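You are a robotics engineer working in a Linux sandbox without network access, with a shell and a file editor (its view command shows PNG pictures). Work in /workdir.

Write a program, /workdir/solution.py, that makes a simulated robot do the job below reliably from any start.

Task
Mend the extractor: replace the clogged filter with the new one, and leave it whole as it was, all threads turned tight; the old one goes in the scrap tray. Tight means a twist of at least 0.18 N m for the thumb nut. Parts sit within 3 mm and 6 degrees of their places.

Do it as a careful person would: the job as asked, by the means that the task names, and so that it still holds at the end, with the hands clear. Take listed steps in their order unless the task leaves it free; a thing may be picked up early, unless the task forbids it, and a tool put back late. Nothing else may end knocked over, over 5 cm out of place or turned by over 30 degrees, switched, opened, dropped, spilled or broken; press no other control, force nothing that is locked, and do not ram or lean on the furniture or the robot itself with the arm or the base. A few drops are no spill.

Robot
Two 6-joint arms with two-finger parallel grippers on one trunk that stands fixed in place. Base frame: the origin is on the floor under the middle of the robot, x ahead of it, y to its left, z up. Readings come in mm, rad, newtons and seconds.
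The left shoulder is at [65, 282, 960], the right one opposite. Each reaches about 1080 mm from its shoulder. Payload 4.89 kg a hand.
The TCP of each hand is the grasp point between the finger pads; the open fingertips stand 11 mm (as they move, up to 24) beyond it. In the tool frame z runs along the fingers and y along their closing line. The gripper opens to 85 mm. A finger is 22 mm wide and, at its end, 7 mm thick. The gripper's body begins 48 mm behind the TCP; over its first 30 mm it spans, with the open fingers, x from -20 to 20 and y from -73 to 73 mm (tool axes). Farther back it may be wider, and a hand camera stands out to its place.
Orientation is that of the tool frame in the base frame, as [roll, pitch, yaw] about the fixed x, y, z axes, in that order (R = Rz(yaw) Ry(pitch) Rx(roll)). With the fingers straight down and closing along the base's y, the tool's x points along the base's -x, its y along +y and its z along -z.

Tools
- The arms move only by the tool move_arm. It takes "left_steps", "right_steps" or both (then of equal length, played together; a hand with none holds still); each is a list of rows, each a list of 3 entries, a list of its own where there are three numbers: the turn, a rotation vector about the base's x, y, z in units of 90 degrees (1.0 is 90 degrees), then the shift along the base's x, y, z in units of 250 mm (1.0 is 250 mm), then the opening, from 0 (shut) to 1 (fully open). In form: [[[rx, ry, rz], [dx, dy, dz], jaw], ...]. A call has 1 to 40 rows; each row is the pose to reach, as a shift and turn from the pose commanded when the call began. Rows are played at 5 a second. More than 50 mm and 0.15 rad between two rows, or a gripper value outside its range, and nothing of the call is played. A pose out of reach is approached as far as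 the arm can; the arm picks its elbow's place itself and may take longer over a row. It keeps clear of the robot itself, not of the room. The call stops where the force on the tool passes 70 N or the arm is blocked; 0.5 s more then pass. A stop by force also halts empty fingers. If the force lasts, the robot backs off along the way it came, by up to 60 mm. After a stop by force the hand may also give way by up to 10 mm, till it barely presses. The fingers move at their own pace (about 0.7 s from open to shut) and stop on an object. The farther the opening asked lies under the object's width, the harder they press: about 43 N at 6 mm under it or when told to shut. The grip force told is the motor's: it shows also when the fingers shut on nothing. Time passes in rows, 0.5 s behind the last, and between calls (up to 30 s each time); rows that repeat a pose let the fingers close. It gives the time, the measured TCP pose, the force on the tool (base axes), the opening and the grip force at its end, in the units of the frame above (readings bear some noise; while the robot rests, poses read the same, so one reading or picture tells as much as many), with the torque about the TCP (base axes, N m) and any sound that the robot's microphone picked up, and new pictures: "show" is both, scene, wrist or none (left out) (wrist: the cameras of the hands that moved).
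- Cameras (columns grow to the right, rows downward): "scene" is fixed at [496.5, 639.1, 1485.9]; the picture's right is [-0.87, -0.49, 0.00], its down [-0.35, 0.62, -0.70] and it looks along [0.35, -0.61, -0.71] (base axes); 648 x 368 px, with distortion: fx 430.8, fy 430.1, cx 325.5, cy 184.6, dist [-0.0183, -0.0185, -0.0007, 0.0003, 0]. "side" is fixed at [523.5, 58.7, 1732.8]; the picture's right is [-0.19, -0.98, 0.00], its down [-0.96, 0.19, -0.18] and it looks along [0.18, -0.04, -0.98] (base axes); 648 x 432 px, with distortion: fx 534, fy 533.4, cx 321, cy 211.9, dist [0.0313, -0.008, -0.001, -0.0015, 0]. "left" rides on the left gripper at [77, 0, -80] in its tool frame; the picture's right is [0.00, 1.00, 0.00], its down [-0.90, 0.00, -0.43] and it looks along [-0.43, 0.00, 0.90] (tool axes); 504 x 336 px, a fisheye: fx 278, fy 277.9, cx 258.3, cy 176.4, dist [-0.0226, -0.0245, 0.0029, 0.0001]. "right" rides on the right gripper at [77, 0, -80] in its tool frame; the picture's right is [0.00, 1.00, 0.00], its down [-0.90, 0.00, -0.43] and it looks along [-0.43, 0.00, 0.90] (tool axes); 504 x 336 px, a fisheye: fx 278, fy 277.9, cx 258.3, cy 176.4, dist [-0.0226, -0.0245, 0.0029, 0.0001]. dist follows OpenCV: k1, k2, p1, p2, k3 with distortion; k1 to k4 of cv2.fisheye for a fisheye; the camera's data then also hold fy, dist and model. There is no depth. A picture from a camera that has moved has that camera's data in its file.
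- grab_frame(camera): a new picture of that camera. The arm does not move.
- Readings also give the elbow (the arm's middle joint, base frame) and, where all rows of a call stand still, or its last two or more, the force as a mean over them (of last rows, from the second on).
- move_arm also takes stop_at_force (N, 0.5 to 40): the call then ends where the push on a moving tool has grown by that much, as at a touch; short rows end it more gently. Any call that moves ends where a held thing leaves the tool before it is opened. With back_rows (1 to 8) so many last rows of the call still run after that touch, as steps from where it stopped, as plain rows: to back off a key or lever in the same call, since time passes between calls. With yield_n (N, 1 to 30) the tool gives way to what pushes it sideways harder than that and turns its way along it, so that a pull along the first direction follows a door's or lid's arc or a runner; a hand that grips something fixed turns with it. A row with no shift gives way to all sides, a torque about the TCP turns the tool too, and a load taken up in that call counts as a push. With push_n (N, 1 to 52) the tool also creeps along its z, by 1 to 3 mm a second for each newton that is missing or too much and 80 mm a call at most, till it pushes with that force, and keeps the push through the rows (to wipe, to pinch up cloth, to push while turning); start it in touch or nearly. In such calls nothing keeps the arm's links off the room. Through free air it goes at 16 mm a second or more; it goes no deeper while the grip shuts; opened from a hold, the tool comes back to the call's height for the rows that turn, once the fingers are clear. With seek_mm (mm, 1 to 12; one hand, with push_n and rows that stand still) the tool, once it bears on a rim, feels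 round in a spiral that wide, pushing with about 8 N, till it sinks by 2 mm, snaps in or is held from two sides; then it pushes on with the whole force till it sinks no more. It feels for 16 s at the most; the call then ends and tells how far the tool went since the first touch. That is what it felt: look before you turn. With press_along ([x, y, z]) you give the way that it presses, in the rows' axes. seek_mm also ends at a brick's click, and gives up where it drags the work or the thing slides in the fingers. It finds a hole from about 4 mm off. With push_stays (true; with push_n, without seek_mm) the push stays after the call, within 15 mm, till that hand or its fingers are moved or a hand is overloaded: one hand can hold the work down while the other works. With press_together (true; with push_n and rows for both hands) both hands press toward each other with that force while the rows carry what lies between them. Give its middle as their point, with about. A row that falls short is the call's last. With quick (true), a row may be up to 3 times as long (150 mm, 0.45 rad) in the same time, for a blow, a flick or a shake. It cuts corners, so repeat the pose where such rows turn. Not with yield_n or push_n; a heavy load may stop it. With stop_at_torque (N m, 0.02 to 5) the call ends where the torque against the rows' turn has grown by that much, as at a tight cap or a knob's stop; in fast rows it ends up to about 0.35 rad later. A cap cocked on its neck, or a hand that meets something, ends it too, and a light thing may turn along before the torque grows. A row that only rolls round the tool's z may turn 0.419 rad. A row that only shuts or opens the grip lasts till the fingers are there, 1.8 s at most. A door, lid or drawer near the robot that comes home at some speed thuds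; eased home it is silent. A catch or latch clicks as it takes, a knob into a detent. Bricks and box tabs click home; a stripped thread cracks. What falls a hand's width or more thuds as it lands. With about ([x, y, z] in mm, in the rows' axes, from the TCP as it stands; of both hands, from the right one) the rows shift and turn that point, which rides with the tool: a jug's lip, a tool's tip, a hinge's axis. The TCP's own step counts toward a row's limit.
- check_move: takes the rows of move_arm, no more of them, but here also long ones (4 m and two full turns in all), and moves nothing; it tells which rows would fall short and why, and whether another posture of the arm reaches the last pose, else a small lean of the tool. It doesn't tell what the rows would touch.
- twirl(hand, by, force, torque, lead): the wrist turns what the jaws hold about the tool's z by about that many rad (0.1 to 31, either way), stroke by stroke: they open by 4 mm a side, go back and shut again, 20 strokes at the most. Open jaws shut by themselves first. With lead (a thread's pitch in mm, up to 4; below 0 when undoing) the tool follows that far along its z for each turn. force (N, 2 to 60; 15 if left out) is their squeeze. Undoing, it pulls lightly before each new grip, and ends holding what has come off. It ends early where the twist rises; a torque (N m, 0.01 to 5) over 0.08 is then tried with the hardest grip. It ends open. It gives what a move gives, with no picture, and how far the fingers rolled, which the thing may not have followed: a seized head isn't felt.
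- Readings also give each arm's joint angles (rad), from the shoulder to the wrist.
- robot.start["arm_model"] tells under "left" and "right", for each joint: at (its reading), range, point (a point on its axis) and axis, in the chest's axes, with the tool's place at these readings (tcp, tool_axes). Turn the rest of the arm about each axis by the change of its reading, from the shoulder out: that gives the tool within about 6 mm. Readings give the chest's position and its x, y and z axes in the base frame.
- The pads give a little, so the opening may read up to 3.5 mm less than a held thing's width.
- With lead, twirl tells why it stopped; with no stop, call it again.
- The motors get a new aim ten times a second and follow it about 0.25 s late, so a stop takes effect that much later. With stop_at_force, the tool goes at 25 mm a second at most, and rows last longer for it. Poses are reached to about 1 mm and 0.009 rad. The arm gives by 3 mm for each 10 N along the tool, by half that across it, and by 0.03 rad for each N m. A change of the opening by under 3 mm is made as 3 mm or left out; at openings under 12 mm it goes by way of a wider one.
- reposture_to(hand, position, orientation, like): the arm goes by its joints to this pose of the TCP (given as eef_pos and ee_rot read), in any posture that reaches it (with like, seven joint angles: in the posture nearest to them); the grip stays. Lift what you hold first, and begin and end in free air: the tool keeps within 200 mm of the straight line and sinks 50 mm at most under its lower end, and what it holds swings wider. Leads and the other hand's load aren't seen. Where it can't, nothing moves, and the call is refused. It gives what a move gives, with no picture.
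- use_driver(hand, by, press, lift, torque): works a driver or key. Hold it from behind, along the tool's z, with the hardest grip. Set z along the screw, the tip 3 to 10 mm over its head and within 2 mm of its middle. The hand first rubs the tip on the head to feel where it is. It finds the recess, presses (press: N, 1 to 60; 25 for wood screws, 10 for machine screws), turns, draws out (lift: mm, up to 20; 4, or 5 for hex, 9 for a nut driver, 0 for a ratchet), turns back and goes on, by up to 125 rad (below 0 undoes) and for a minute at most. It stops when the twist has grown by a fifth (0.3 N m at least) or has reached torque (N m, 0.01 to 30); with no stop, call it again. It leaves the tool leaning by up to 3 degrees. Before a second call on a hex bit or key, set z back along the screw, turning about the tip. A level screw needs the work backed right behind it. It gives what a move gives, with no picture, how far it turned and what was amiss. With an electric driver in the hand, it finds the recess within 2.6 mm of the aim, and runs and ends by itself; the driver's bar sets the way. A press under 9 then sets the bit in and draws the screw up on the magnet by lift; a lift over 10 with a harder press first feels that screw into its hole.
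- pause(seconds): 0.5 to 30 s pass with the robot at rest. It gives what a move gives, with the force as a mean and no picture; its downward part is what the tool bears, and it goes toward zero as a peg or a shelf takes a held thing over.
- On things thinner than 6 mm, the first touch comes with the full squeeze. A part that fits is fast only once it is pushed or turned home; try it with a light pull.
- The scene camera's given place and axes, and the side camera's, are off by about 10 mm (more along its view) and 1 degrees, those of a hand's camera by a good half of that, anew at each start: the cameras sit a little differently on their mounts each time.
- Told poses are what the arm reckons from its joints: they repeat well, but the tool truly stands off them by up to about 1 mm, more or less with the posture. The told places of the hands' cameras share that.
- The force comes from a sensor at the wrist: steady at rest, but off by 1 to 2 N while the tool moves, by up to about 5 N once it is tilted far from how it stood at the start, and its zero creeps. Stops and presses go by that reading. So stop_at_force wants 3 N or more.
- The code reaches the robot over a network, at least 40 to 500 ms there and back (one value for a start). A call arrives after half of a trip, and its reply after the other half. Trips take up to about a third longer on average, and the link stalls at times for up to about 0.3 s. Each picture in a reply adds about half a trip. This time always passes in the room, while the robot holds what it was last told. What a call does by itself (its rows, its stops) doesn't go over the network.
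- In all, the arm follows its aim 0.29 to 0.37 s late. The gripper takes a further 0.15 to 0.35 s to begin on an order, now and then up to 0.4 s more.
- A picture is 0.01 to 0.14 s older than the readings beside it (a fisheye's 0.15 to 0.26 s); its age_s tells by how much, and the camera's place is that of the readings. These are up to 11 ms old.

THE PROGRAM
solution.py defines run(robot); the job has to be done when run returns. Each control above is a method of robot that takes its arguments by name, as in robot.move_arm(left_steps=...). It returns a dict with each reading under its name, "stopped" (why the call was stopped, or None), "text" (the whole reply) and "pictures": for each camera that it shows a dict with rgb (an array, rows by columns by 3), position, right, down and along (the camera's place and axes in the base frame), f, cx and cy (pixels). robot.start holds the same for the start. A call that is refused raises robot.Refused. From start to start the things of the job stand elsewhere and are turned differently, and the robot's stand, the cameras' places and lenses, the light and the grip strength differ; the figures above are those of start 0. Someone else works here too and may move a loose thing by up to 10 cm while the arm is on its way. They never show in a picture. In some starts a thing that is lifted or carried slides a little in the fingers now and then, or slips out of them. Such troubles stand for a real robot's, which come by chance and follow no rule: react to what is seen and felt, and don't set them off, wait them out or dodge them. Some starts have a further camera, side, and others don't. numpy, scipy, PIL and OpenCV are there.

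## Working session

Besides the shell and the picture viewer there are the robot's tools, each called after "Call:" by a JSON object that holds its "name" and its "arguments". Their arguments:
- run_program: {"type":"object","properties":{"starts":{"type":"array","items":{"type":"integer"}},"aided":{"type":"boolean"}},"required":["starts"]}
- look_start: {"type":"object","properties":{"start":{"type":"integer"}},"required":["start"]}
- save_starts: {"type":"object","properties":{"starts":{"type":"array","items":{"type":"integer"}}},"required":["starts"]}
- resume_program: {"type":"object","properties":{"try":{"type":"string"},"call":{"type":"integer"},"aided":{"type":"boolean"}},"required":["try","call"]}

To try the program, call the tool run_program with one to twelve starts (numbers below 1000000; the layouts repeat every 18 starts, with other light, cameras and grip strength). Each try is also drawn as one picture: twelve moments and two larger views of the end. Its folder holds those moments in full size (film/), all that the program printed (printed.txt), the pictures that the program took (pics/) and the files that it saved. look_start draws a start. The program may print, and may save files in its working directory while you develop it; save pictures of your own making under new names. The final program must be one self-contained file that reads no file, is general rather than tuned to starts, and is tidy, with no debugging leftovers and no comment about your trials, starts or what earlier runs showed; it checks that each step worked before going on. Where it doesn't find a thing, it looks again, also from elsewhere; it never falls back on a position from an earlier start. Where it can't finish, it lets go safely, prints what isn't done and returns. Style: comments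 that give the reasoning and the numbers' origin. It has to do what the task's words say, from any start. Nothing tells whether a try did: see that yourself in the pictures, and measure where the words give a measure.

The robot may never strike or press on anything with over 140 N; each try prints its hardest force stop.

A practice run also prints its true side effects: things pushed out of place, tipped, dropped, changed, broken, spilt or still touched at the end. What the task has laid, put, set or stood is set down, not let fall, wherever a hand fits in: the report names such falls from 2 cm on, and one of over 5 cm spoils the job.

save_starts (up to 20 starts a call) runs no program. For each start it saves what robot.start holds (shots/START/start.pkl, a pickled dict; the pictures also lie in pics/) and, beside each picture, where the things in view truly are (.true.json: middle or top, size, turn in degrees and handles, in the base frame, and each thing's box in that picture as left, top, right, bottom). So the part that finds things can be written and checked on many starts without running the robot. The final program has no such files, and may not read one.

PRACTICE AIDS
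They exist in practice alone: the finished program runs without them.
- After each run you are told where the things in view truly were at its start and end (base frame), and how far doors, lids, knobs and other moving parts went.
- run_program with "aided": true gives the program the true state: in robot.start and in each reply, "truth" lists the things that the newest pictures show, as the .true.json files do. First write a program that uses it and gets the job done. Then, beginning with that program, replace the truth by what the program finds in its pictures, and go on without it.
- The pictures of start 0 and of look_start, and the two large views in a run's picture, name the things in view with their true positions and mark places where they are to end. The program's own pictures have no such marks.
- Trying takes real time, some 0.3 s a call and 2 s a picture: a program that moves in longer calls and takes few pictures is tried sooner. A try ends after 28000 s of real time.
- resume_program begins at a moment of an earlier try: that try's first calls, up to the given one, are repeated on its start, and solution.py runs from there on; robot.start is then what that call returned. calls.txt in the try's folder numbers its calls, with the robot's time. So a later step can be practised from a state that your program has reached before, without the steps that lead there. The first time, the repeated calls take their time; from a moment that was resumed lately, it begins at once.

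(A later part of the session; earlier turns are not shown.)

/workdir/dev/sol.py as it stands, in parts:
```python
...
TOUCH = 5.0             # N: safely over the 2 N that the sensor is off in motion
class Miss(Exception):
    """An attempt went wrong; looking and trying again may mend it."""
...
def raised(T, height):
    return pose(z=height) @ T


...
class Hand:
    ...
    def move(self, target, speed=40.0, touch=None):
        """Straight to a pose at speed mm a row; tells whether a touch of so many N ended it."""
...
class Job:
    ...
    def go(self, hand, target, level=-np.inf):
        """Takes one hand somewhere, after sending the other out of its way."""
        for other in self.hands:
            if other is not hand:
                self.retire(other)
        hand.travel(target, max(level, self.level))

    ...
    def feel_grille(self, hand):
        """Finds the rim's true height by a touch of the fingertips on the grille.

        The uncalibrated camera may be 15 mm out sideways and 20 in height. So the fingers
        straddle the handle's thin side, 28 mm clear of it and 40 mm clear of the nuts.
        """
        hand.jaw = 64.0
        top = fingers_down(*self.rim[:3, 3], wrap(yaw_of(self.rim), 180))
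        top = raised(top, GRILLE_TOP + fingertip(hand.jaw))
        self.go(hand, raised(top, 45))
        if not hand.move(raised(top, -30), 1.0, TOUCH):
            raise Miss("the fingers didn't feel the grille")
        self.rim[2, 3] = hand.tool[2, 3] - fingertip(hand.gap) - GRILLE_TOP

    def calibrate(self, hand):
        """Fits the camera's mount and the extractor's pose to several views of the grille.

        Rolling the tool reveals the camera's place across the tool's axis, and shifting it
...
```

```bash
cd /workdir && sed -n 830,1340p dev/sol.py
```

```text
    # ---- finding loose parts and room for them

    def survey(self, part):
        """Views, each with the place it is aimed at: where the part was last, then all around."""
        if part.name in self.places:
            last = self.places[part.name]
            yield self.look_from(self.handiest(last), last, CLOSE, self.glance), last
        # The leaning views show what has fallen against the housing's walls.
        for x, y, height, yaw, lean in (
                (-110, 0, 230, 0, 0), (-60, 200, 230, -30, 0), (-60, -200, 230, 30, 0),
                (30, 120, 230, -90, 0), (30, -120, 230, 90, 0), (-60, 330, 230, 0, 0),
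                (-60, -330, 230, 0, 0), (-20, -180, 160, 80, 25), (-20, 180, 160, -80, 25),
                (-160, 0, 160, 0, 25)):
            over = pose(x, y, BENCH) @ self.rim
            yield self.look_from(self.handiest(over), over, height, yaw, lean), over

    def sightings(self, view, part, near, reach=300):
        """The poses at which the view shows a loose part, the likeliest first."""
        nut, mix = part is NUT, part.mixes[0]

        def level_at(*heights):
            frames = [pose(*near[:2, 3], height, yaw_of(near)) for height in heights]
            return detect(view, part, frames, reach, count=5 if nut else 2)

        def best_first(*fits):
            """A pleat can pass for a filter's edge, while in the well a true one is hidden."""
            yield from sorted(itertools.chain(*fits), reverse=True, key=lambda T: (
                self.in_well(T), round(agreement(view, part, mix, T), 1)))

        # A part that has slipped may lie at any tilt, and on anything.
        tilted = [] if nut or part is TRAY else outlines(view, part, mix)
        found = [best_first(level_at(near[2, 3], self.bench), verified(view, part, mix, tilted))]
        if part is not TRAY:
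            found.append(best_first(level_at(*(self.bench + np.arange(10, 101, 10)))))
        told = []
        for T in itertools.chain(*found):
            if (self.believable(T) and apart(T, near) < 1.5 * reach
                    and all(apart(T, other) > 15 for other in told)
                    and not (nut and self.other_nut(view, T @ pose(z=part.top)))):
                told.append(T)
                yield T

    def believable(self, T):
        """What seems to lie beyond the leaflet's foot is a picture on the leaflet."""
        x, _, z = T[:3, 3] - self.rim[:3, 3]
        return x < LEAFLET + 20 and BENCH - 15 < z < 60 and tilt_of(T) < 80

    def other_nut(self, view, T):
        """Whether the line of sight to T passes through the nut that isn't in work."""
        eye = view.camera[:3, 3]
        ray = (T[:3, 3] - eye) / np.linalg.norm(T[:3, 3] - eye)
        return any(np.linalg.norm(np.cross(ray, apply(nut, [0, 0, 12]) - eye)) < 13
                   for nut in self.nuts.values())

    def in_well(self, T):
        return distance(T, raised(self.rim, WELL_FLOOR)) < 6 and tilt_of(T) < 6

    def find(self, part):
        """The pose of a filter, the grille or the tray, and the view that shows it.

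        What is seen from afar counts only once it has been seen from right above, too,
        unless it leans too steeply to be seen from there.
        """
        for view, over in self.survey(part):
            for T in self.sightings(view, part, over):
                close = view
                if distance(T, over) > 20 and tilt_of(T) < 35:
                    close = self.look_from(self.handiest(T), T, CLOSE, yaw_of(view.tool))
                    T = next(self.sightings(close, part, T, 25), None)
                if T is not None:
                    self.places[part.name] = T
                    return T, close
        raise Miss(f"the {part.name} isn't to be seen")

    def bench_in(self, view):
        """A grid over the bench, or the grille where that hides it, and its tints if shown."""
        grid = plane_grid(raised(self.rim, BENCH), (420, 260), CELL)
        top = view.crossing(grid, self.rim[2, 3] + GRILLE_TOP)
        return (np.where(within(self.rim, HOUSING + 5, top)[..., None], top, grid),
                np.where(view.shows(grid), view.tints(grid), np.nan))

    def lumps(self, view):
        """Places, best first, where a patch of a nut's size and tint stands out."""
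        grid, tints = self.bench_in(view)
        brass = np.float32((tints > 0.2) & (tints < 0.6))
        for height in (0, 14, 28):  # the tray can look like brass
            brass[within(self.places[TRAY.name], np.add(TRAY.half, 2),
                         view.crossing(grid, self.bench + height))] = 0
        near, far = (cv2.GaussianBlur(brass, (0, 0), size / CELL) for size in (7, 20))
        score = near - far  # up to 0.6 for a nut that lies flat, from 0.35 for one on its side
        peaks = (score > 0.33) & (score == cv2.dilate(score, np.ones((21, 21))))
        for point in grid[peaks][np.argsort(-score[peaks])]:
            T = pose(*view.crossing(point, point[2] + 11))  # about the height of its middle
            if self.believable(T) and not self.other_nut(view, T):
                yield raised(T, -11)

    def find_nut(self):
        """The part that stands for the way the loose nut lies, and its pose."""
        for view, over in self.survey(NUT):
            for guess in itertools.chain(self.lumps(view), self.sightings(view, NUT, over)):
                hand = self.handiest(guess)
                close = self.look_from(hand, guess, 100)
                for found in self.way_up(close, guess):
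                    return found
                # The profile of a nut on its side is true only with the camera right above it.
                above = self.look_from(hand, pose(y=70 * hand.side) @ guess, 100, 90 * hand.side)
                for lump in itertools.chain(self.lumps(above), self.lumps(close),
                                            self.sightings(close, NUT, guess, 25)):
                    if apart(lump, guess) < 40:
                        lump = pose(*lump[:3, 3])
                        for T in detect(above, NUT_ASIDE, [lump], 14, slack=(5, 5, 0.1, 0, 0, 5)):
                            return NUT_ASIDE, T
                        return NUT_LUMP, lump
        raise Miss("the thumb nut isn't to be seen")

    def nut_faces(self, view, near, reach):
        """The round face of a nut that lies flat on the bench, either way up."""
        for part in (NUT, NUT_OVER):
            for T in detect(view, part, [pose(*near[:2, 3], self.bench)], reach):
                face = T @ pose(z=part.top)
                if self.on_bench(raised(face, -12.5)) and not self.other_nut(view, face):
                    yield face

    def way_up(self, view, guess):
        """If the view shows such a face, what a look from 35 mm over it makes of the nut."""
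        face = next(self.nut_faces(view, guess, 25), None)
        T = pose(*(guess if face is None else face)[:2, 3], self.bench)
        if face is None or not self.options(NUT, T, [T]):
            return
        hand, grip, _ = self.plan(NUT, T, [T])
        hand.jaw = NUT.width + 18
        self.go(hand, raised(T @ grip, 35))
        hand.lower(raised(T @ grip, 35))
        view = hand.look()
        for face in self.nut_faces(view, T, 14):
            yield NUT_OVER if shows_boss(view, face) else NUT, pose(*face[:2, 3], self.bench)

    def find_room(self, hand, stud=None):
        """Chooses bare bench for the grille and, beside that, for the nut of a stud."""
        grid, tints = self.bench_in(self.look_from(hand, pose(-130) @ self.rim, 200))
        bare = np.uint8((tints < -0.22) & (grid[..., 2] < self.bench + 1))  # the bench is blue

        def allot(part, half, margin, near, usable):
            """The nearest usable place of that half size, with up to margin mm around it."""
            size = 2 * np.ceil(np.array(half) / CELL).astype(int) + 1
            fits = cv2.erode(bare, np.ones(size, np.uint8), borderValue=0)
            spare = cv2.distanceTransform(fits, cv2.DIST_L2, 3) * CELL
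            cost = np.linalg.norm(grid - near[:3, 3], axis=-1) - 12 * np.minimum(spare, margin)
            for i, j in np.argwhere(fits)[np.argsort(cost[fits > 0])][::11]:
                place = pose(*grid[i, j], yaw_of(self.rim))
                if usable(place):
                    di, dj = size // 2 + 5
                    bare[max(i - di, 0):i + di + 1, max(j - dj, 0):j + dj + 1] = 0
                    self.homes[part.name] = place
                    break
            if part.name not in self.homes:
                raise Miss(f"there is no room for the {part.name} on the bench")

        def upright(place):
            tool = fingers_down(*place[:2, 3], self.bench + NUT_HOLD)
            return self.clear(tool) and hand.reaches(raised(tool, CLEARANCE - BENCH))

        allot(GRILLE, np.add(GRILLE.half, 3), 14, self.rim,
              lambda place: self.options(GRILLE, self.rim, [place]))
        if stud is not None:  # the room of the open fingers, well away from the bench's edge
            allot(NUT, (32, 32), 30, stud, upright)

    # ---- gripping, carrying and putting down

    def options(self, part, start, goals):
        """Every (cost, hand, grip, goal) that takes a part from start to one of the goals.

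        Leaning a grip adds reach and keeps the gripper's body off the housing.
        """
        def cost(hand, T, tool):
            """Upright, with reach and roll to spare, closing on a level line, and not barred."""
            slant = 180 - tilt_of(tool)
            if slant > 57:
                return np.inf
            lift = max(0.0, self.level - apply(T, part.hull)[:, 2].min())
            if not (hand.reaches(raised(tool, lift)) and self.clear(tool)):
                return np.inf
            spare, _, roll = hand.posture(tool)
            barred = sum(distance(tool, other) < 20 and abs(tool[:3, 1] @ other[:3, 1]) > 0.9
                         for other in self.failed)
            return (4 * slant + 0.2 * abs(roll) - 0.5 * min(spare, 60) + 60 * abs(tool[2, 1])
                    + 20 * self.crowding(tool, part) + 300 * barred)

        options = []
        for hand, (skew, grip) in itertools.product(self.hands, part.grips()):
            taking = skew + cost(hand, start, start @ grip)
            if taking < np.inf:
                options += [(taking + cost(hand, goal, goal @ grip), hand, grip, goal)
                            for goal in goals]
        return [option for option in options if option[0] < np.inf]

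    def plan(self, part, start, goals):
        """The easiest hand, grip and goal."""
        options = self.options(part, start, goals)
        if not options:
            raise Miss(f"the {part.name} is out of reach")
        return min(options, key=lambda option: option[0])[1:]

    def confirm(self, hand, part, T):
        """A closer look at a part that should be at T, where a slanting view can show it."""
        if part in (NUT_OVER, NUT_ASIDE, NUT_LUMP) or self.in_well(T):
            return T
        view = hand.look()
        fits = detect(view, part, [T], 14, 6)
        if part is NUT:  # it is known to stand on the bench, and too small to show its height well
            fits = itertools.chain(detect(view, part, [T], 14, slack=(5, 5, 0.1, 0, 0, 0)), fits)
        for fit in fits:
            return fit
        raise Miss(f"the {part.name} is no longer where it was seen")

    def on_bench(self, T):
        return abs(T[2, 3] - self.bench) < 8 and tilt_of(T) < 12

    def pick(self, part, T, goals):
        """Grips and lifts a part seen at T; gives the hand and the goal that suits its grip."""
        hand, grip, goal = self.plan(part, T, goals)
        hover = part.height - part.floor + 12

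        def over(height):
            return T @ pose(z=height) @ grip

        self.failed.append(over(0))  # until the fingers hold, so that a new attempt differs
        hand.jaw = part.width + 18
        self.go(hand, over(hover), apply(T, part.hull)[:, 2].max() + 8)
        # It is looked at again on the way down, for someone may have moved it meanwhile.
        T = self.confirm(hand, part, T)
        for height in (hover + 30, hover):
            if hand.aim[2, 3] > over(height)[2, 3] + 5:
                hand.lower(over(height))
                T = self.confirm(hand, part, T)
        self.places[part.name] = T
        hand.lower(over(hover - 6))
        if hand.move(over(0), 3.0, TOUCH):
            # A lump's height isn't known: it may lie on a filter, which is 12 mm thick.
            if distance(hand.tool, over(0)) > (13 if part is NUT_LUMP else 5):
                raise Miss(f"the fingers met something on their way to the {part.name}")
            hand.move(hand.aim @ pose(z=-2.5))
        hand.set_jaw(0.0)
        if not -part.give < hand.gap - part.width < 3.5:
            hand.set_jaw(part.width + 18)
            raise Miss(f"the fingers didn't get hold of the {part.name}")
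        self.failed.pop()
        hand.part, hand.hold = part, inv(hand.tool) @ T
        if hand.move(hand.lifted(hand.aim, self.level), 5.0, 25):  # none weighs over 2 N
            self.set_down(hand)
            raise Miss(f"the {part.name} doesn't lift off")
        return hand, goal

    def put(self, hand, goal, depth=0.0):
        """Carries the held part over its goal, lowers it by touch and lets go.

        depth is how far it has to slide down into a close fit.
        """
        part = hand.part
        self.go(hand, goal @ inv(hand.hold))
        self.places[part.name] = goal
        for offset in FEEL_AROUND if depth else FEEL_AROUND[:2]:
            # It may slide in the fingers at any time, so they are checked at each height.
            for height in (depth + 12, depth + 4) if depth else (12,):
                hand.check_hold()
                target = goal @ pose(*offset) @ inv(hand.hold)
                hand.lower(raised(target, height))
            if hand.move(raised(target, -6), 1.5, TOUCH):
                # A nut that has caught on the stud's chamfer stands 3.5 mm high or more. The
                # wider parts aren't pushed round like it, as that would tip them in the fingers.
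                down = hand.tool[2, 3] - target[2, 3] < (2.2 if depth else 4)
                if down or (depth and part is NUT and hand.seek()):
                    hand.let_go()
                    return
            hand.move(raised(target, depth + 14), 8)
        raise Miss(f"the {part.name} doesn't go down into its place")

    def lies_at(self, hand, part, goal, tolerance):
        """Looks whether a part that has been let go lies at its goal, to so many mm and degrees."""
        for yaw in (0, 60):
            for T in detect(self.look_from(hand, goal, 110, yaw), part, [goal], 14, 6):
                if distance(T, goal) < tolerance and tilt_of(T) < tolerance:
                    return
        raise Miss(f"the {part.name} doesn't lie in its place")

    def bring(self, part, T, goals, tolerance, depth=0.0):
        """Takes a part from T to the handiest of the goals."""
        hand, goal = self.pick(part, T, goals)
        if depth:  # a close fit goes by where this very arm reckons the extractor to be
            goal = hand.rim @ inv(self.rim) @ goal
        self.put(hand, goal, depth)
        self.lies_at(hand, part, goal, tolerance)

    # ---- mending what went wrong

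    def set_down(self, hand):
        """Lowers what is held until it touches, and lets go."""
        hand.move(raised(hand.aim, self.bench - hand.aim[2, 3]), 3.0, TOUCH)
        self.places[hand.part.name] = hand.tool @ hand.hold
        hand.let_go()

    def recover(self):
        """Leaves both hands empty and high enough to pass over any fallen part."""
        for hand in self.hands:
            with contextlib.suppress(*self.troubles):
                if hand.part:
                    home = self.homes[hand.part.name]
                    tools = [T @ inv(hand.hold) for T in hand.part.alike(home)]
                    self.go(hand, min(tools, key=lambda tool: abs(hand.posture(tool)[2])))
            with contextlib.suppress(*self.troubles):
                if hand.part:
                    self.set_down(hand)
            with contextlib.suppress(*self.troubles):
                if hand.gap < 30:
                    hand.set_jaw(hand.gap + 12)
                hand.rise(self.level + 30)

    def persist(self, attempt, *arguments):
        """Whether the step has been done; each attempt starts from what is to be seen."""
        for glance in (0, 0, 30, -30, 60, -60, 15, -15):
            self.glance = glance
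            try:
                attempt(*arguments)
                return True
            except self.troubles as trouble:
                print(f"  setback: {trouble}")
                self.recover()
        return False

    # ---- the thumb nuts

    def stud(self, end, hand=None, height=GRILLE_TOP):
        return (hand.rim if hand else self.rim) @ pose(end * STUD, 0, height)

    def nut_height(self, hand, end):
        """How far over the grille the nut on a stud stands; None if there is none."""
        seat = self.stud(end, hand)
        hand.jaw = NUT.width + 14
        for yaw in (0, 60):
            self.go(hand, raised(fingers_down(*seat[:3, 3], yaw), 64))
            view = hand.look()
            # The stud fixes its place, so the slanting view tells its height.
            for mix in NUT.mixes:
                for T in search(view, NUT, mix, [raised(seat, h) for h in (0, 4, 8, 12)], 2, [0]):
                    on_stud = pose(*seat[:2, 3], T[2, 3])
                    fit = refine(view, NUT, mix, on_stud, (0.1, 0.1, 5, 0, 0, 0))
                    if fit is not None:
                        return fit[2, 3] - seat[2, 3]
        return None

    def straddle(self, hand, end, height):
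        """Stands the open fingers upright around the stud, their tips height over the grille."""
        seat = self.stud(end, hand)
        target = fingers_down(*seat[:2, 3], seat[2, 3] + fingertip(0) + height, yaw_of(hand.aim))
        if not hand.reaches(target):  # twirl may have left the roll near its stop
            target = target @ pose(yaw=20 * np.sign(hand.posture(target)[2]))
        hand.lower(target)

    def unscrew(self, hand, end, height):
        """Turns the nut, which stands so high, off its stud and ends holding it."""
        seat = self.stud(end, hand)
        for _ in range(6):  # a call gives two turns or more, and the thread has six
            self.straddle(hand, end, height + 1.5)
            stop = hand.twirl(-31, 40, 1.0)
            if abs(hand.gap - NUT.width) < 3:
                hand.part, hand.jaw = NUT, 0.0
                nut = pose(*apply(hand.tool, [0, 0, NUT_HOLD]), yaw_of(hand.tool))
                hand.hold = inv(hand.tool) @ nut
                if not hand.move(raised(hand.aim, 14), 3.0, 10):
                    return
                hand.let_go()  # the thread still holds it
            elif stop:
                raise Miss(f"the thumb nut doesn't turn: {stop}")
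            tips = hand.tool[2, 3] - fingertip(0) - seat[2, 3]
            height = min(tips - 1.5, THREAD_START - GRILLE_TOP)
        raise Miss("the thumb nut doesn't come off")

    def upright_nut(self):
        """The loose nut's pose, once it stands upright on the bench.

        Only from there is it gripped squarely enough for a stud. One that lies otherwise is
        taken to the room kept for the grille, which is on the extractor whenever a nut is in
        work. There it is rolled upright, after being turned if the arms can't reach to do so.
        """
        room = self.homes[GRILLE.name]
        places = NUT.alike(room)
        rolled = [place @ ROLL for place in places]
        for _ in range(6):  # that makes four moves at the most
            part, T = self.find_nut()
            self.places[NUT.name] = T
            if part is NUT:
                return T
            handy = [place for place in places if self.options(NUT_ASIDE, place, rolled)]
            if part is NUT_LUMP or apart(T, room) > 35:
                part, goals = NUT_LUMP, places
            elif part is NUT_OVER:
                goals = [goal for place in handy for goal in NUT.alike(place @ ROLL)]
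            else:
                goals = rolled if self.options(part, T, rolled) else handy
            hand, goal = self.pick(part, T, goals)
            self.go(hand, goal @ inv(hand.hold))
            self.set_down(hand)
        raise Miss("the thumb nut doesn't stand upright")

    def take_off_nut(self, end):
        if end in self.nuts:
            self.places[NUT.name] = self.nuts.pop(end)
        hand = self.handiest(self.stud(end))
        self.find_room(hand, self.stud(end))
        home = self.homes[NUT.name]
        height = self.nut_height(hand, end)
        if height is None:  # it has slipped out of the fingers
            self.bring(NUT, self.upright_nut(), NUT.alike(home), 12)
        else:
            self.unscrew(hand, end, height if height > 2 else 0.0)
            self.put(hand, fingers_down(*home[:2, 3], self.bench + NUT_HOLD) @ hand.hold)
            self.lies_at(hand, NUT, home, 12)
        self.nuts[end] = self.homes.pop(NUT.name)

    def fit_nut(self, end):
        if end in self.nuts:
            self.places[NUT.name] = self.homes[NUT.name] = self.nuts.pop(end)
        hand = self.handiest(self.stud(end))
        if self.nut_height(hand, end) is None:
            T = self.upright_nut()
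            carrier, goal = self.pick(NUT, T, NUT.alike(self.stud(end, None, THREAD_START)))
            self.put(carrier, carrier.rim @ inv(self.rim) @ goal, STUD_TIP - THREAD_START)
            if self.nut_height(hand, end) is None:
                raise Miss("the thumb nut doesn't sit on its stud")
        for _ in range(5):  # a call gives two turns or more, and six are needed
            # From 4.5 mm up the tips can follow the thread for a call and not rub the grille.
            self.straddle(hand, end, 4.5)
            tight = "torque" in hand.twirl(31, 20, TIGHT)
            if tight:
                break
        height = self.nut_height(hand, end)
        if height is None:
            raise Miss("the thumb nut has left its stud")
        if height > 1.5:  # it has been started askew, or its thread hasn't caught
            self.unscrew(hand, end, height)
            raise Miss("the thumb nut didn't run down to the grille")
        if not tight:
            raise Miss("the thumb nut isn't tight yet")
        self.nuts[end] = self.stud(end)

    # ---- the grille and the filters

    def take_off_grille(self):
        self.find_room(self.handiest(self.rim))
        self.places.setdefault(GRILLE.name, self.rim)
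        self.bring(GRILLE, self.find_grille(), [self.homes[GRILLE.name]], 10)

    def fit_grille(self):
        self.bring(GRILLE, self.find_grille(), [self.rim], 2.2, STUD_TIP)

    def find_grille(self):
        """Either way round would fit; it is kept the way it came off."""
        T, _ = self.find(GRILLE)
        return max(GRILLE.alike(T), key=lambda T: T[:3, 0] @ self.rim[:3, 0])

    def scrap_old_filter(self):
        tray, _ = self.find(TRAY)
        floor = pose(*tray[:2, 3], self.bench + TRAY_FLOOR, yaw_of(tray))
        well = raised(self.rim, WELL_FLOOR)
        self.homes[OLD_FILTER.name] = floor
        self.places.setdefault(OLD_FILTER.name, well)
        T, view = self.find(OLD_FILTER)
        if self.in_well(T):  # which holds it to 1 mm, better than its shaded edges tell
            self.pleats = yaw_of(inv(well) @ along_pleats(view, well))
            T = well
        self.bring(OLD_FILTER, T, OLD_FILTER.alike(floor), 5)

    def fit_new_filter(self):
        T, view = self.find(NEW_FILTER)
        self.homes.setdefault(NEW_FILTER.name, T)
        goals = [self.rim @ pose(0, 0, WELL_FLOOR, self.pleats + turn) for turn in (0, 180)]
        self.bring(NEW_FILTER, along_pleats(view, T), goals, 5, -WELL_FLOOR)

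    def leave(self):
        for hand in self.hands:
            self.retire(hand)


def run(robot):
    job = Job(robot)
    steps = [("find the extractor", job.find_extractor),
             *((f"calibrate the {hand.name} camera", job.calibrate, hand) for hand in job.hands),
             *((f"find the {part.name}", job.find, part) for part in (TRAY, NEW_FILTER)),
             ("take off the first thumb nut", job.take_off_nut, 1),
             ("take off the second thumb nut", job.take_off_nut, -1),
             ("take off the grille", job.take_off_grille),
             ("put the clogged filter in the scrap tray", job.scrap_old_filter),
             ("fit the new filter", job.fit_new_filter),
             ("fit the grille", job.fit_grille),
             ("fit and tighten the first thumb nut", job.fit_nut, 1),
             ("fit and tighten the second thumb nut", job.fit_nut, -1)]
    while steps and job.persist(*steps[0][1:]):
        print(f"done: {steps.pop(0)[0]}")
    for name, *_ in steps:
        print(f"NOT done: {name}")
    if not job.persist(job.leave):
        print("NOT done: take the hands clear")
```

```bash
cd /workdir && cp dev/sol.py dev/sol_v7.py && python - <<'E'
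s=open('dev/sol.py').read()
old='''        self.go(hand, raised(top, 45))
        if not hand.move(raised(top, -30), 1.0, TOUCH):
            raise Miss("the fingers didn't feel the grille")
        self.rim[2, 3]'''
new='''        self.go(hand, raised(top, 45))
        felt = hand.move(raised(top, -30), 2.0, TOUCH)
        if felt:  # a second, slower touch overshoots less
            hand.move(raised(hand.aim, 10))
            felt = hand.move(raised(hand.aim, -16), 1.0, TOUCH)
        if not felt:
            raise Miss("the fingers didn't feel the grille")
        self.rim[2, 3]'''
assert s.count(old)==1
open('dev/sol.py','w').write(s.replace(old,new))
E
cat dev/feel.py; cat dev/mk.sh; sh dev/mk.sh dev/feel.py; tail -30 solution.py
```

```text
def _run(robot):
    job = Job(robot)
    job.persist(job.find_extractor)
    print(job.rim[:3, 3])
cd /workdir; cat dev/sol.py dev/tail.py $@ > solution.py; python3 -m py_compile solution.py && echo ok
ok
        c = [t for t in tr if part.name in t['name'] and 'centre' in t]
        if c:
            t = min(c, key=lambda t: np.linalg.norm(np.array(t['centre']) - T[:3, 3]))
            s += f" ERR {apply(T,[0,0,t['size'][2]/2]) - t['centre']} {wrap(yaw_of(T)-t['yaw'],90) if part.period else 0:.1f} tilt {t['tilt']}"
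        L('DET', view.n, [f.name for f in _tb.extract_stack() if f.name not in ('verified', 'detect', 'g', 'sightings')][-1], part.name, s)
        yield T
def _wrap(cls, name, after):
    f = getattr(cls, name)
    def g(self, *a, **k):
        o = f(self, *a, **k); after(self, o, *a); return o
    g.__name__ = name; setattr(cls, name, g)
_wrap(Job, 'calibrate', lambda s, o, h: L('CAL', h.name, _f(h.rim), h.mount[:3, 3], f'cast {h.cast:.3f}'))
_wrap(Job, 'feel_grille', lambda s, o, h: L('FEEL', h.name, _f(s.rim)))
_wrap(Job, 'nut_height', lambda s, o, h, e: L('NUTH', len(_views) - 1, o))
_wrap(Job, 'find_room', lambda s, o, *a: L('PARK', len(_views) - 1, [(p, T[:2, 3]) for p, T in s.homes.items()]))
_wrap(Job, 'recover', lambda s, o: L('RECOVERED'))
_wrap(Hand, 'check_hold', lambda s, o: L('HOLD', _f(s.hold)))
_wrap(Job, 'find_nut', lambda s, o: L('NUTIS', {NUT: 'UP', NUT_OVER: 'OVER', NUT_ASIDE: 'ASIDE', NUT_LUMP: 'LUMP'}[o[0]], _f(o[1])))
_wrap(Job, 'plan', lambda s, o, p, T, g: L('PLAN', o[0].name, 'tilt', round(180 - tilt_of(T @ o[1])), round(180 - tilt_of(o[2] @ o[1])), 'post', np.round(o[0].posture(T @ o[1])), np.round(o[0].posture(o[2] @ o[1])), 'goal', _f(o[2])))
_run = run
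def run(robot):
    try: _run(_R(robot))
    except Exception: L(_tb.format_exc()); raise
    finally: _pk.dump(_views, open('views.pkl', 'wb'))


def _run(robot):
    job = Job(robot)
    job.persist(job.find_extractor)
    print(job.rim[:3, 3])
```

Call:
{"name": "run_program", "arguments": {"starts": [63,11,4,8,15,17], "aided": true}}

```text
start 63: the program ran to its end; ended at 23 s after 8 calls; force stops 0; side effects: fx grille is still touched; picture: runs/026_start63/film.png
truly, at the start (base frame, mm): new filter middle [720.0, 339.0, 753.0], turned 82.0 degrees; filter grille middle [807.0, 130.0, 832.0], turned -90.0 degrees; thumb nut middle [807.0, 196.0, 831.0], turned -90.0 degrees; thumb nut middle [807.0, 65.0, 831.0], turned -90.0 degrees; clogged filter middle [807.0, 130.0, 803.0], turned -90.0 degrees; scrap tray top [842.0, -95.0, 744.0], turned -90.0 degrees; scrap tray middle [842.0, -95.0, 754.0], turned -90.0 degrees
truly, at the end (base frame, mm): new filter middle [720.0, 339.0, 753.0], turned 82.0 degrees; filter grille middle [807.0, 130.0, 832.0], turned -90.0 degrees; thumb nut middle [807.0, 196.0, 831.0], turned -90.0 degrees; thumb nut middle [807.0, 65.0, 831.0], turned -90.0 degrees; clogged filter middle [807.0, 130.0, 803.0], turned -90.0 degrees; scrap tray top [842.0, -95.0, 744.0], turned -90.0 degrees; extractor leaflet middle [1036.0, 137.0, 873.0], turned -90.0 degrees; scrap tray middle [842.0, -95.0, 754.0], turned -90.0 degrees
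[23] [807.33 118.91 820.12]

start 11: the program ran to its end; ended at 26 s after 9 calls; force stops 0; side effects: fx grille is still touched; picture: runs/026_start11/film.png
truly, at the start (base frame, mm): new filter middle [785.0, 269.0, 753.0], turned -28.0 degrees; filter grille middle [857.0, 80.0, 832.0], turned -90.0 degrees; thumb nut middle [857.0, 146.0, 831.0], turned -90.0 degrees; thumb nut middle [857.0, 15.0, 831.0], turned -90.0 degrees; clogged filter middle [857.0, 80.0, 803.0], turned -90.0 degrees; scrap tray top [892.0, -145.0, 744.0], turned -90.0 degrees
truly, at the end (base frame, mm): new filter middle [785.0, 269.0, 753.0], turned -28.0 degrees; filter grille middle [857.0, 80.0, 832.0], turned -90.0 degrees; thumb nut middle [857.0, 146.0, 831.0], turned -90.0 degrees; thumb nut middle [857.0, 15.0, 831.0], turned -90.0 degrees; clogged filter middle [857.0, 80.0, 803.0], turned -90.0 degrees; scrap tray top [892.0, -145.0, 744.0], turned -90.0 degrees; extractor leaflet middle [1094.0, 31.0, 873.0], turned -90.0 degrees; scrap tray middle [892.0, -145.0, 754.0], turned -90.0 degrees
[25] [857.93  88.83 819.42]

start 4: the program ran to its end; ended at 27 s after 8 calls; force stops 0; side effects: fx grille is still touched; picture: runs/026_start4/film.png
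truly, at the start (base frame, mm): new filter middle [785.0, 223.0, 753.0], turned 83.0 degrees; filter grille middle [857.0, -20.0, 832.0], turned -90.0 degrees; thumb nut middle [857.0, 46.0, 831.0], turned -90.0 degrees; thumb nut middle [857.0, -85.0, 831.0], turned -90.0 degrees; clogged filter middle [857.0, -20.0, 803.0], turned -90.0 degrees; scrap tray top [892.0, -245.0, 744.0], turned -90.0 degrees
truly, at the end (base frame, mm): new filter middle [785.0, 223.0, 753.0], turned 83.0 degrees; filter grille middle [857.0, -20.0, 832.0], turned -90.0 degrees; thumb nut middle [857.0, 46.0, 831.0], turned -90.0 degrees; thumb nut middle [857.0, -85.0, 831.0], turned -90.0 degrees; clogged filter middle [857.0, -20.0, 803.0], turned -90.0 degrees; scrap tray top [892.0, -245.0, 744.0], turned -90.0 degrees; extractor leaflet middle [1074.0, 76.0, 873.0], turned -96.0 degrees; scrap tray middle [892.0, -245.0, 754.0], turned -90.0 degrees
[27] [861.91 -20.25 820.14]

start 8: the program ran to its end; ended at 23 s after 7 calls; force stops 0; side effects: fx grille is still touched; picture: runs/026_start8/film.png
truly, at the start (base frame, mm): new filter middle [781.0, 346.0, 753.0], turned -22.0 degrees; filter grille middle [807.0, 130.0, 832.0], turned -90.0 degrees; thumb nut middle [807.0, 196.0, 831.0], turned -90.0 degrees; thumb nut middle [807.0, 65.0, 831.0], turned -90.0 degrees; clogged filter middle [807.0, 130.0, 803.0], turned -90.0 degrees; scrap tray top [842.0, -95.0, 744.0], turned -90.0 degrees; scrap tray middle [842.0, -95.0, 754.0], turned -90.0 degrees
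truly, at the end (base frame, mm): new filter middle [781.0, 346.0, 753.0], turned -22.0 degrees; filter grille middle [807.0, 130.0, 832.0], turned -90.0 degrees; thumb nut middle [807.0, 196.0, 831.0], turned -90.0 degrees; thumb nut middle [807.0, 65.0, 831.0], turned -90.0 degrees; clogged filter middle [807.0, 130.0, 803.0], turned -90.0 degrees; scrap tray top [842.0, -95.0, 744.0], turned -90.0 degrees; extractor leaflet middle [1037.0, 108.0, 873.0], turned -92.0 degrees; scrap tray middle [842.0, -95.0, 754.0], turned -90.0 degrees
[23] [805.42 127.86 820.92]

start 15: the program ran to its end; ended at 23 s after 7 calls; force stops 0; side effects: fx grille is still touched; picture: runs/026_start15/film.png
truly, at the start (base frame, mm): new filter middle [827.0, 151.0, 753.0], turned 146.0 degrees; filter grille middle [807.0, -70.0, 832.0], turned -90.0 degrees; thumb nut middle [807.0, -4.0, 831.0], turned -90.0 degrees; thumb nut middle [807.0, -135.0, 831.0], turned -90.0 degrees; clogged filter middle [807.0, -70.0, 803.0], turned -90.0 degrees; scrap tray top [842.0, -295.0, 744.0], turned -90.0 degrees; scrap tray middle [842.0, -295.0, 754.0], turned -90.0 degrees
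truly, at the end (base frame, mm): new filter middle [827.0, 151.0, 753.0], turned 146.0 degrees; filter grille middle [807.0, -70.0, 832.0], turned -90.0 degrees; thumb nut middle [807.0, -4.0, 831.0], turned -90.0 degrees; thumb nut middle [807.0, -135.0, 831.0], turned -90.0 degrees; clogged filter middle [807.0, -70.0, 803.0], turned -90.0 degrees; scrap tray top [842.0, -295.0, 744.0], turned -90.0 degrees; extractor leaflet middle [1046.0, -74.0, 873.0], turned -90.0 degrees; scrap tray middle [842.0, -295.0, 754.0], turned -90.0 degrees
[23] [804.39 -63.18 820.04]

start 17: the program ran to its end; ended at 26 s after 8 calls; force stops 0; side effects: fx grille is still touched; picture: runs/026_start17/film.png
truly, at the start (base frame, mm): new filter middle [790.0, 203.0, 753.0], turned 18.0 degrees; filter grille middle [807.0, 30.0, 832.0], turned -90.0 degrees; thumb nut middle [807.0, 96.0, 831.0], turned -90.0 degrees; thumb nut middle [807.0, -35.0, 831.0], turned -90.0 degrees; clogged filter middle [807.0, 30.0, 803.0], turned -90.0 degrees; scrap tray top [842.0, -195.0, 744.0], turned -90.0 degrees; scrap tray middle [842.0, -195.0, 754.0], turned -90.0 degrees
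truly, at the end (base frame, mm): new filter middle [790.0, 203.0, 753.0], turned 18.0 degrees; filter grille middle [807.0, 30.0, 832.0], turned -90.0 degrees; thumb nut middle [807.0, 96.0, 831.0], turned -90.0 degrees; thumb nut middle [807.0, -35.0, 831.0], turned -90.0 degrees; clogged filter middle [807.0, 30.0, 803.0], turned -90.0 degrees; scrap tray top [842.0, -195.0, 744.0], turned -90.0 degrees; extractor leaflet middle [1044.0, 64.0, 873.0], turned -92.0 degrees; scrap tray middle [842.0, -195.0, 754.0], turned -90.0 degrees
[26] [802.28  30.05 819.64]
```

```bash
cd /workdir && cp dev/sol.py solution.py && cp dev/sol.py dev/sol_v8.py && python -m py_compile solution.py && awk 'length>100' solution.py | wc -l; grep -n -i "truth\|open(\|pickle\|start [0-9]" solution.py
```

```text
0
```

Call:
{"name": "run_program", "arguments": {"starts": [3001,3002,3003,3004,3005,3006,3007,3008,3009,3010,3011,3012]}}

```text
start 3001: the program ran to its end; ended at 1540 s after 317 calls; force stops 0; side effects: none; picture: runs/027_start3001/film.png
truly, at the start (base frame, mm): new filter middle [850.0, 242.0, 753.0], turned 77.0 degrees; filter grille middle [857.0, 30.0, 832.0], turned -90.0 degrees; thumb nut middle [857.0, 96.0, 831.0], turned -90.0 degrees; thumb nut middle [857.0, -35.0, 831.0], turned -90.0 degrees; clogged filter middle [857.0, 30.0, 803.0], turned -90.0 degrees; scrap tray top [892.0, -195.0, 744.0], turned -90.0 degrees
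truly, at the end (base frame, mm): new filter middle [857.0, 30.0, 803.0], turned 90.0 degrees; filter grille middle [857.0, 30.0, 832.0], turned -90.0 degrees; thumb nut middle [857.0, 95.0, 831.0], turned -128.0 degrees; thumb nut middle [857.0, -36.0, 831.0], turned -133.0 degrees; clogged filter middle [891.0, -195.0, 757.0], turned -89.0 degrees; scrap tray top [892.0, -196.0, 744.0], turned -89.0 degrees
done: find the extractor
done: calibrate the left camera
done: calibrate the right camera
done: find the scrap tray
done: find the new filter
  setback: the thumb nut slipped out of the fingers
done: take off the first thumb nut
done: take off the second thumb nut
done: take off the grille
done: put the clogged filter in the scrap tray
done: fit the new filter
  setback: the grille slipped out of the fingers
done: fit the grille
done: fit and tighten the first thumb nut
done: fit and tighten the second thumb nut

start 3002: the program ran to its end; ended at 1365 s after 269 calls; force stops 0; side effects: none; picture: runs/027_start3002/film.png
truly, at the start (base frame, mm): new filter middle [751.0, 303.0, 753.0], turned 87.0 degrees; filter grille middle [857.0, 130.0, 832.0], turned -90.0 degrees; thumb nut middle [857.0, 196.0, 831.0], turned -90.0 degrees; thumb nut middle [857.0, 65.0, 831.0], turned -90.0 degrees; clogged filter middle [857.0, 130.0, 803.0], turned -90.0 degrees; scrap tray top [892.0, -95.0, 744.0], turned -90.0 degrees; scrap tray middle [892.0, -95.0, 754.0], turned -90.0 degrees
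truly, at the end (base frame, mm): new filter middle [857.0, 129.0, 803.0], turned 90.0 degrees; filter grille middle [857.0, 130.0, 832.0], turned -90.0 degrees; thumb nut middle [857.0, 196.0, 831.0], turned 56.0 degrees; thumb nut middle [857.0, 65.0, 831.0], turned -120.0 degrees; clogged filter middle [891.0, -95.0, 757.0], turned -90.0 degrees; scrap tray top [892.0, -95.0, 744.0], turned -90.0 degrees
done: find the extractor
done: calibrate the left camera
done: calibrate the right camera
done: find the scrap tray
done: find the new filter
done: take off the first thumb nut
done: take off the second thumb nut
done: take off the grille
done: put the clogged filter in the scrap tray
done: fit the new filter
  setback: the grille is no longer where it was seen
done: fit the grille
done: fit and tighten the first thumb nut
done: fit and tighten the second thumb nut

start 3003: the program ran to its end; ended at 1591 s after 382 calls; force stops 0; side effects: none; picture: runs/027_start3003/film.png
truly, at the start (base frame, mm): new filter middle [827.0, 151.0, 753.0], turned 146.0 degrees; filter grille middle [807.0, -70.0, 832.0], turned -90.0 degrees; thumb nut middle [807.0, -4.0, 831.0], turned -90.0 degrees; thumb nut middle [807.0, -135.0, 831.0], turned -90.0 degrees; clogged filter middle [807.0, -70.0, 803.0], turned -90.0 degrees; scrap tray top [842.0, -295.0, 744.0], turned -90.0 degrees
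truly, at the end (base frame, mm): new filter middle [807.0, -71.0, 803.0], turned 90.0 degrees; filter grille middle [807.0, -70.0, 832.0], turned -90.0 degrees; thumb nut middle [807.0, -5.0, 831.0], turned 69.0 degrees; thumb nut middle [807.0, -136.0, 831.0], turned 16.0 degrees; clogged filter middle [842.0, -294.0, 757.0], turned -90.0 degrees; scrap tray top [842.0, -295.0, 744.0], turned -90.0 degrees; scrap tray middle [842.0, -295.0, 754.0], turned -90.0 degrees
done: find the extractor
done: calibrate the left camera
done: calibrate the right camera
done: find the scrap tray
done: find the new filter
  setback: the thumb nut slipped out of the fingers
  setback: the thumb nut slipped out of the fingers
done: take off the first thumb nut
done: take off the second thumb nut
  setback: the grille slipped out of the fingers
done: take off the grille
done: put the clogged filter in the scrap tray
done: fit the new filter
done: fit the grille
done: fit and tighten the first thumb nut
done: fit and tighten the second thumb nut

start 3004: the program ran to its end; ended at 1573 s after 277 calls; force stops 0; side effects: none; picture: runs/027_start3004/film.png
truly, at the start (base frame, mm): new filter middle [825.0, 217.0, 753.0], turned -139.0 degrees; filter grille middle [807.0, 30.0, 832.0], turned -90.0 degrees; thumb nut middle [807.0, 96.0, 831.0], turned -90.0 degrees; thumb nut middle [807.0, -35.0, 831.0], turned -90.0 degrees; clogged filter middle [807.0, 30.0, 803.0], turned -90.0 degrees; scrap tray top [842.0, -195.0, 744.0], turned -90.0 degrees; scrap tray middle [842.0, -195.0, 754.0], turned -90.0 degrees
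truly, at the end (base frame, mm): new filter middle [807.0, 30.0, 803.0], turned -90.0 degrees; filter grille middle [807.0, 30.0, 832.0], turned -90.0 degrees; thumb nut middle [807.0, 95.0, 831.0], turned -65.0 degrees; thumb nut middle [807.0, -35.0, 831.0], turned 56.0 degrees; clogged filter middle [842.0, -195.0, 757.0], turned -89.0 degrees; scrap tray top [842.0, -195.0, 744.0], turned -90.0 degrees
done: find the extractor
done: calibrate the left camera
done: calibrate the right camera
done: find the scrap tray
done: find the new filter
  setback: the thumb nut doesn't come off
done: take off the first thumb nut
done: take off the second thumb nut
done: take off the grille
done: put the clogged filter in the scrap tray
done: fit the new filter
done: fit the grille
done: fit and tighten the first thumb nut
done: fit and tighten the second thumb nut

start 3005: the program ran to its end; ended at 1400 s after 265 calls; force stops 0; side effects: none; picture: runs/027_start3005/film.png
truly, at the start (base frame, mm): new filter middle [790.0, 203.0, 753.0], turned 18.0 degrees; filter grille middle [807.0, 30.0, 832.0], turned -90.0 degrees; thumb nut middle [807.0, 96.0, 831.0], turned -90.0 degrees; thumb nut middle [807.0, -35.0, 831.0], turned -90.0 degrees; clogged filter middle [807.0, 30.0, 803.0], turned -90.0 degrees; scrap tray top [842.0, -195.0, 744.0], turned -90.0 degrees
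truly, at the end (base frame, mm): new filter middle [807.0, 29.0, 803.0], turned 90.0 degrees; filter grille middle [807.0, 30.0, 832.0], turned -90.0 degrees; thumb nut middle [807.0, 96.0, 831.0], turned 46.0 degrees; thumb nut middle [807.0, -35.0, 831.0], turned -123.0 degrees; clogged filter middle [842.0, -195.0, 757.0], turned -90.0 degrees; scrap tray top [842.0, -195.0, 744.0], turned -90.0 degrees
done: find the extractor
done: calibrate the left camera
done: calibrate the right camera
done: find the scrap tray
done: find the new filter
done: take off the first thumb nut
done: take off the second thumb nut
done: take off the grille
done: put the clogged filter in the scrap tray
done: fit the new filter
done: fit the grille
done: fit and tighten the first thumb nut
done: fit and tighten the second thumb nut

start 3006: the program ran to its end; ended at 1371 s after 263 calls; force stops 0; side effects: none; picture: runs/027_start3006/film.png
truly, at the start (base frame, mm): new filter middle [742.0, 323.0, 753.0], turned -120.0 degrees; filter grille middle [807.0, 80.0, 832.0], turned -90.0 degrees; thumb nut middle [807.0, 146.0, 831.0], turned -90.0 degrees; thumb nut middle [807.0, 15.0, 831.0], turned -90.0 degrees; clogged filter middle [807.0, 80.0, 803.0], turned -90.0 degrees; scrap tray top [842.0, -145.0, 744.0], turned -90.0 degrees; scrap tray middle [842.0, -145.0, 754.0], turned -90.0 degrees
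truly, at the end (base frame, mm): new filter middle [807.0, 80.0, 803.0], turned -90.0 degrees; filter grille middle [807.0, 80.0, 832.0], turned -90.0 degrees; thumb nut middle [807.0, 146.0, 831.0], turned 166.0 degrees; thumb nut middle [807.0, 15.0, 831.0], turned -121.0 degrees; clogged filter middle [841.0, -146.0, 757.0], turned -90.0 degrees; scrap tray top [842.0, -145.0, 744.0], turned -90.0 degrees
done: find the extractor
done: calibrate the left camera
done: calibrate the right camera
done: find the scrap tray
done: find the new filter
done: take off the first thumb nut
done: take off the second thumb nut
done: take off the grille
done: put the clogged filter in the scrap tray
done: fit the new filter
done: fit the grille
done: fit and tighten the first thumb nut
done: fit and tighten the second thumb nut

start 3007: the program ran to its end; ended at 1686 s after 354 calls; force stops 0; side effects: none; picture: runs/027_start3007/film.png
truly, at the start (base frame, mm): new filter middle [818.0, 280.0, 753.0], turned 91.0 degrees; filter grille middle [807.0, 80.0, 832.0], turned -90.0 degrees; thumb nut middle [807.0, 146.0, 831.0], turned -90.0 degrees; thumb nut middle [807.0, 15.0, 831.0], turned -90.0 degrees; clogged filter middle [807.0, 80.0, 803.0], turned -90.0 degrees; scrap tray top [842.0, -145.0, 744.0], turned -90.0 degrees; scrap tray middle [842.0, -145.0, 754.0], turned -90.0 degrees
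truly, at the end (base frame, mm): new filter middle [807.0, 80.0, 803.0], turned 90.0 degrees; filter grille middle [807.0, 80.0, 832.0], turned -90.0 degrees; thumb nut middle [807.0, 146.0, 831.0], turned -125.0 degrees; thumb nut middle [807.0, 15.0, 831.0], turned 123.0 degrees; clogged filter middle [842.0, -146.0, 757.0], turned -90.0 degrees; scrap tray top [842.0, -145.0, 744.0], turned -90.0 degrees
done: find the extractor
done: calibrate the left camera
done: calibrate the right camera
done: find the scrap tray
done: find the new filter
done: take off the first thumb nut
done: take off the second thumb nut
done: take off the grille
done: put the clogged filter in the scrap tray
done: fit the new filter
done: fit the grille
done: fit and tighten the first thumb nut
  setback: the thumb nut slipped out of the fingers
done: fit and tighten the second thumb nut

start 3008: the program ran to its end; ended at 1446 s after 287 calls; force stops 0; side effects: none; picture: runs/027_start3008/film.png
truly, at the start (base frame, mm): new filter middle [894.0, 344.0, 753.0], turned -178.0 degrees; filter grille middle [857.0, 80.0, 832.0], turned -90.0 degrees; thumb nut middle [857.0, 146.0, 831.0], turned -90.0 degrees; thumb nut middle [857.0, 15.0, 831.0], turned -90.0 degrees; clogged filter middle [857.0, 80.0, 803.0], turned -90.0 degrees; scrap tray top [892.0, -145.0, 744.0], turned -90.0 degrees; scrap tray middle [892.0, -145.0, 754.0], turned -90.0 degrees
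truly, at the end (base frame, mm): new filter middle [856.0, 81.0, 803.0], turned 90.0 degrees; filter grille middle [857.0, 80.0, 832.0], turned -90.0 degrees; thumb nut middle [857.0, 146.0, 831.0], turned -108.0 degrees; thumb nut middle [857.0, 15.0, 831.0], turned -121.0 degrees; clogged filter middle [892.0, -145.0, 757.0], turned -90.0 degrees; scrap tray top [892.0, -145.0, 744.0], turned -90.0 degrees
done: find the extractor
done: calibrate the left camera
done: calibrate the right camera
done: find the scrap tray
done: find the new filter
done: take off the first thumb nut
done: take off the second thumb nut
done: take off the grille
done: put the clogged filter in the scrap tray
done: fit the new filter
done: fit the grille
  setback: the fingers didn't get hold of the thumb nut
done: fit and tighten the first thumb nut
done: fit and tighten the second thumb nut

start 3009: the program ran to its end; ended at 1390 s after 259 calls; force stops 0; side effects: none; picture: runs/027_start3009/film.png
truly, at the start (base frame, mm): new filter middle [864.0, 281.0, 753.0], turned -173.0 degrees; filter grille middle [807.0, 80.0, 832.0], turned -90.0 degrees; thumb nut middle [807.0, 146.0, 831.0], turned -90.0 degrees; thumb nut middle [807.0, 15.0, 831.0], turned -90.0 degrees; clogged filter middle [807.0, 80.0, 803.0], turned -90.0 degrees; scrap tray top [842.0, -145.0, 744.0], turned -90.0 degrees; scrap tray middle [842.0, -145.0, 754.0], turned -90.0 degrees
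truly, at the end (base frame, mm): new filter middle [807.0, 80.0, 803.0], turned 90.0 degrees; filter grille middle [807.0, 80.0, 832.0], turned -90.0 degrees; thumb nut middle [807.0, 146.0, 831.0], turned 57.0 degrees; thumb nut middle [807.0, 15.0, 831.0], turned -11.0 degrees; clogged filter middle [842.0, -145.0, 757.0], turned -90.0 degrees; scrap tray top [842.0, -145.0, 744.0], turned -90.0 degrees
done: find the extractor
done: calibrate the left camera
done: calibrate the right camera
done: find the scrap tray
done: find the new filter
done: take off the first thumb nut
done: take off the second thumb nut
done: take off the grille
done: put the clogged filter in the scrap tray
done: fit the new filter
done: fit the grille
done: fit and tighten the first thumb nut
done: fit and tighten the second thumb nut

start 3010: the program ran to its end; ended at 1287 s after 255 calls; force stops 0; side effects: none; picture: runs/027_start3010/film.png
truly, at the start (base frame, mm): new filter middle [785.0, 223.0, 753.0], turned 83.0 degrees; filter grille middle [857.0, -20.0, 832.0], turned -90.0 degrees; thumb nut middle [857.0, 46.0, 831.0], turned -90.0 degrees; thumb nut middle [857.0, -85.0, 831.0], turned -90.0 degrees; clogged filter middle [857.0, -20.0, 803.0], turned -90.0 degrees; scrap tray top [892.0, -245.0, 744.0], turned -90.0 degrees
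truly, at the end (base frame, mm): new filter middle [857.0, -21.0, 803.0], turned 90.0 degrees; filter grille middle [857.0, -20.0, 832.0], turned -90.0 degrees; thumb nut middle [857.0, 46.0, 831.0], turned -113.0 degrees; thumb nut middle [857.0, -85.0, 831.0], turned -110.0 degrees; clogged filter middle [892.0, -245.0, 757.0], turned -90.0 degrees; scrap tray top [892.0, -245.0, 744.0], turned -90.0 degrees
done: find the extractor
done: calibrate the left camera
done: calibrate the right camera
done: find the scrap tray
done: find the new filter
done: take off the first thumb nut
done: take off the second thumb nut
done: take off the grille
done: put the clogged filter in the scrap tray
done: fit the new filter
done: fit the grille
done: fit and tighten the first thumb nut
done: fit and tighten the second thumb nut

start 3011: the program ran to its end; ended at 1296 s after 265 calls; force stops 0; side effects: none; picture: runs/027_start3011/film.png
truly, at the start (base frame, mm): new filter middle [757.0, 252.0, 753.0], turned 165.0 degrees; filter grille middle [807.0, 30.0, 832.0], turned -90.0 degrees; thumb nut middle [807.0, 96.0, 831.0], turned -90.0 degrees; thumb nut middle [807.0, -35.0, 831.0], turned -90.0 degrees; clogged filter middle [807.0, 30.0, 803.0], turned -90.0 degrees; scrap tray top [842.0, -195.0, 744.0], turned -90.0 degrees; scrap tray middle [842.0, -195.0, 754.0], turned -90.0 degrees
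truly, at the end (base frame, mm): new filter middle [807.0, 30.0, 803.0], turned 90.0 degrees; filter grille middle [807.0, 30.0, 832.0], turned -90.0 degrees; thumb nut middle [807.0, 96.0, 831.0], turned 57.0 degrees; thumb nut middle [807.0, -35.0, 831.0], turned -121.0 degrees; clogged filter middle [842.0, -195.0, 757.0], turned -90.0 degrees; scrap tray top [842.0, -195.0, 744.0], turned -90.0 degrees
done: find the extractor
done: calibrate the left camera
done: calibrate the right camera
done: find the scrap tray
done: find the new filter
done: take off the first thumb nut
done: take off the second thumb nut
done: take off the grille
done: put the clogged filter in the scrap tray
done: fit the new filter
done: fit the grille
done: fit and tighten the first thumb nut
done: fit and tighten the second thumb nut

start 3012: the program ran to its end; ended at 1535 s after 271 calls; force stops 0; side effects: none; picture: runs/027_start3012/film.png
truly, at the start (base frame, mm): new filter middle [738.0, 211.0, 753.0], turned -108.0 degrees; filter grille middle [807.0, 30.0, 832.0], turned -90.0 degrees; thumb nut middle [807.0, 96.0, 831.0], turned -90.0 degrees; thumb nut middle [807.0, -35.0, 831.0], turned -90.0 degrees; clogged filter middle [807.0, 30.0, 803.0], turned -90.0 degrees; scrap tray top [842.0, -195.0, 744.0], turned -90.0 degrees; scrap tray middle [842.0, -195.0, 754.0], turned -90.0 degrees
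truly, at the end (base frame, mm): new filter middle [807.0, 30.0, 803.0], turned -90.0 degrees; filter grille middle [807.0, 30.0, 832.0], turned -90.0 degrees; thumb nut middle [807.0, 95.0, 831.0], turned 55.0 degrees; thumb nut middle [807.0, -35.0, 831.0], turned -122.0 degrees; clogged filter middle [842.0, -195.0, 757.0], turned -90.0 degrees; scrap tray top [842.0, -195.0, 744.0], turned -90.0 degrees
done: find the extractor
done: calibrate the left camera
done: calibrate the right camera
done: find the scrap tray
done: find the new filter
done: take off the first thumb nut
done: take off the second thumb nut
done: take off the grille
done: put the clogged filter in the scrap tray
done: fit the new filter
done: fit the grille
done: fit and tighten the first thumb nut
done: fit and tighten the second thumb nut
```

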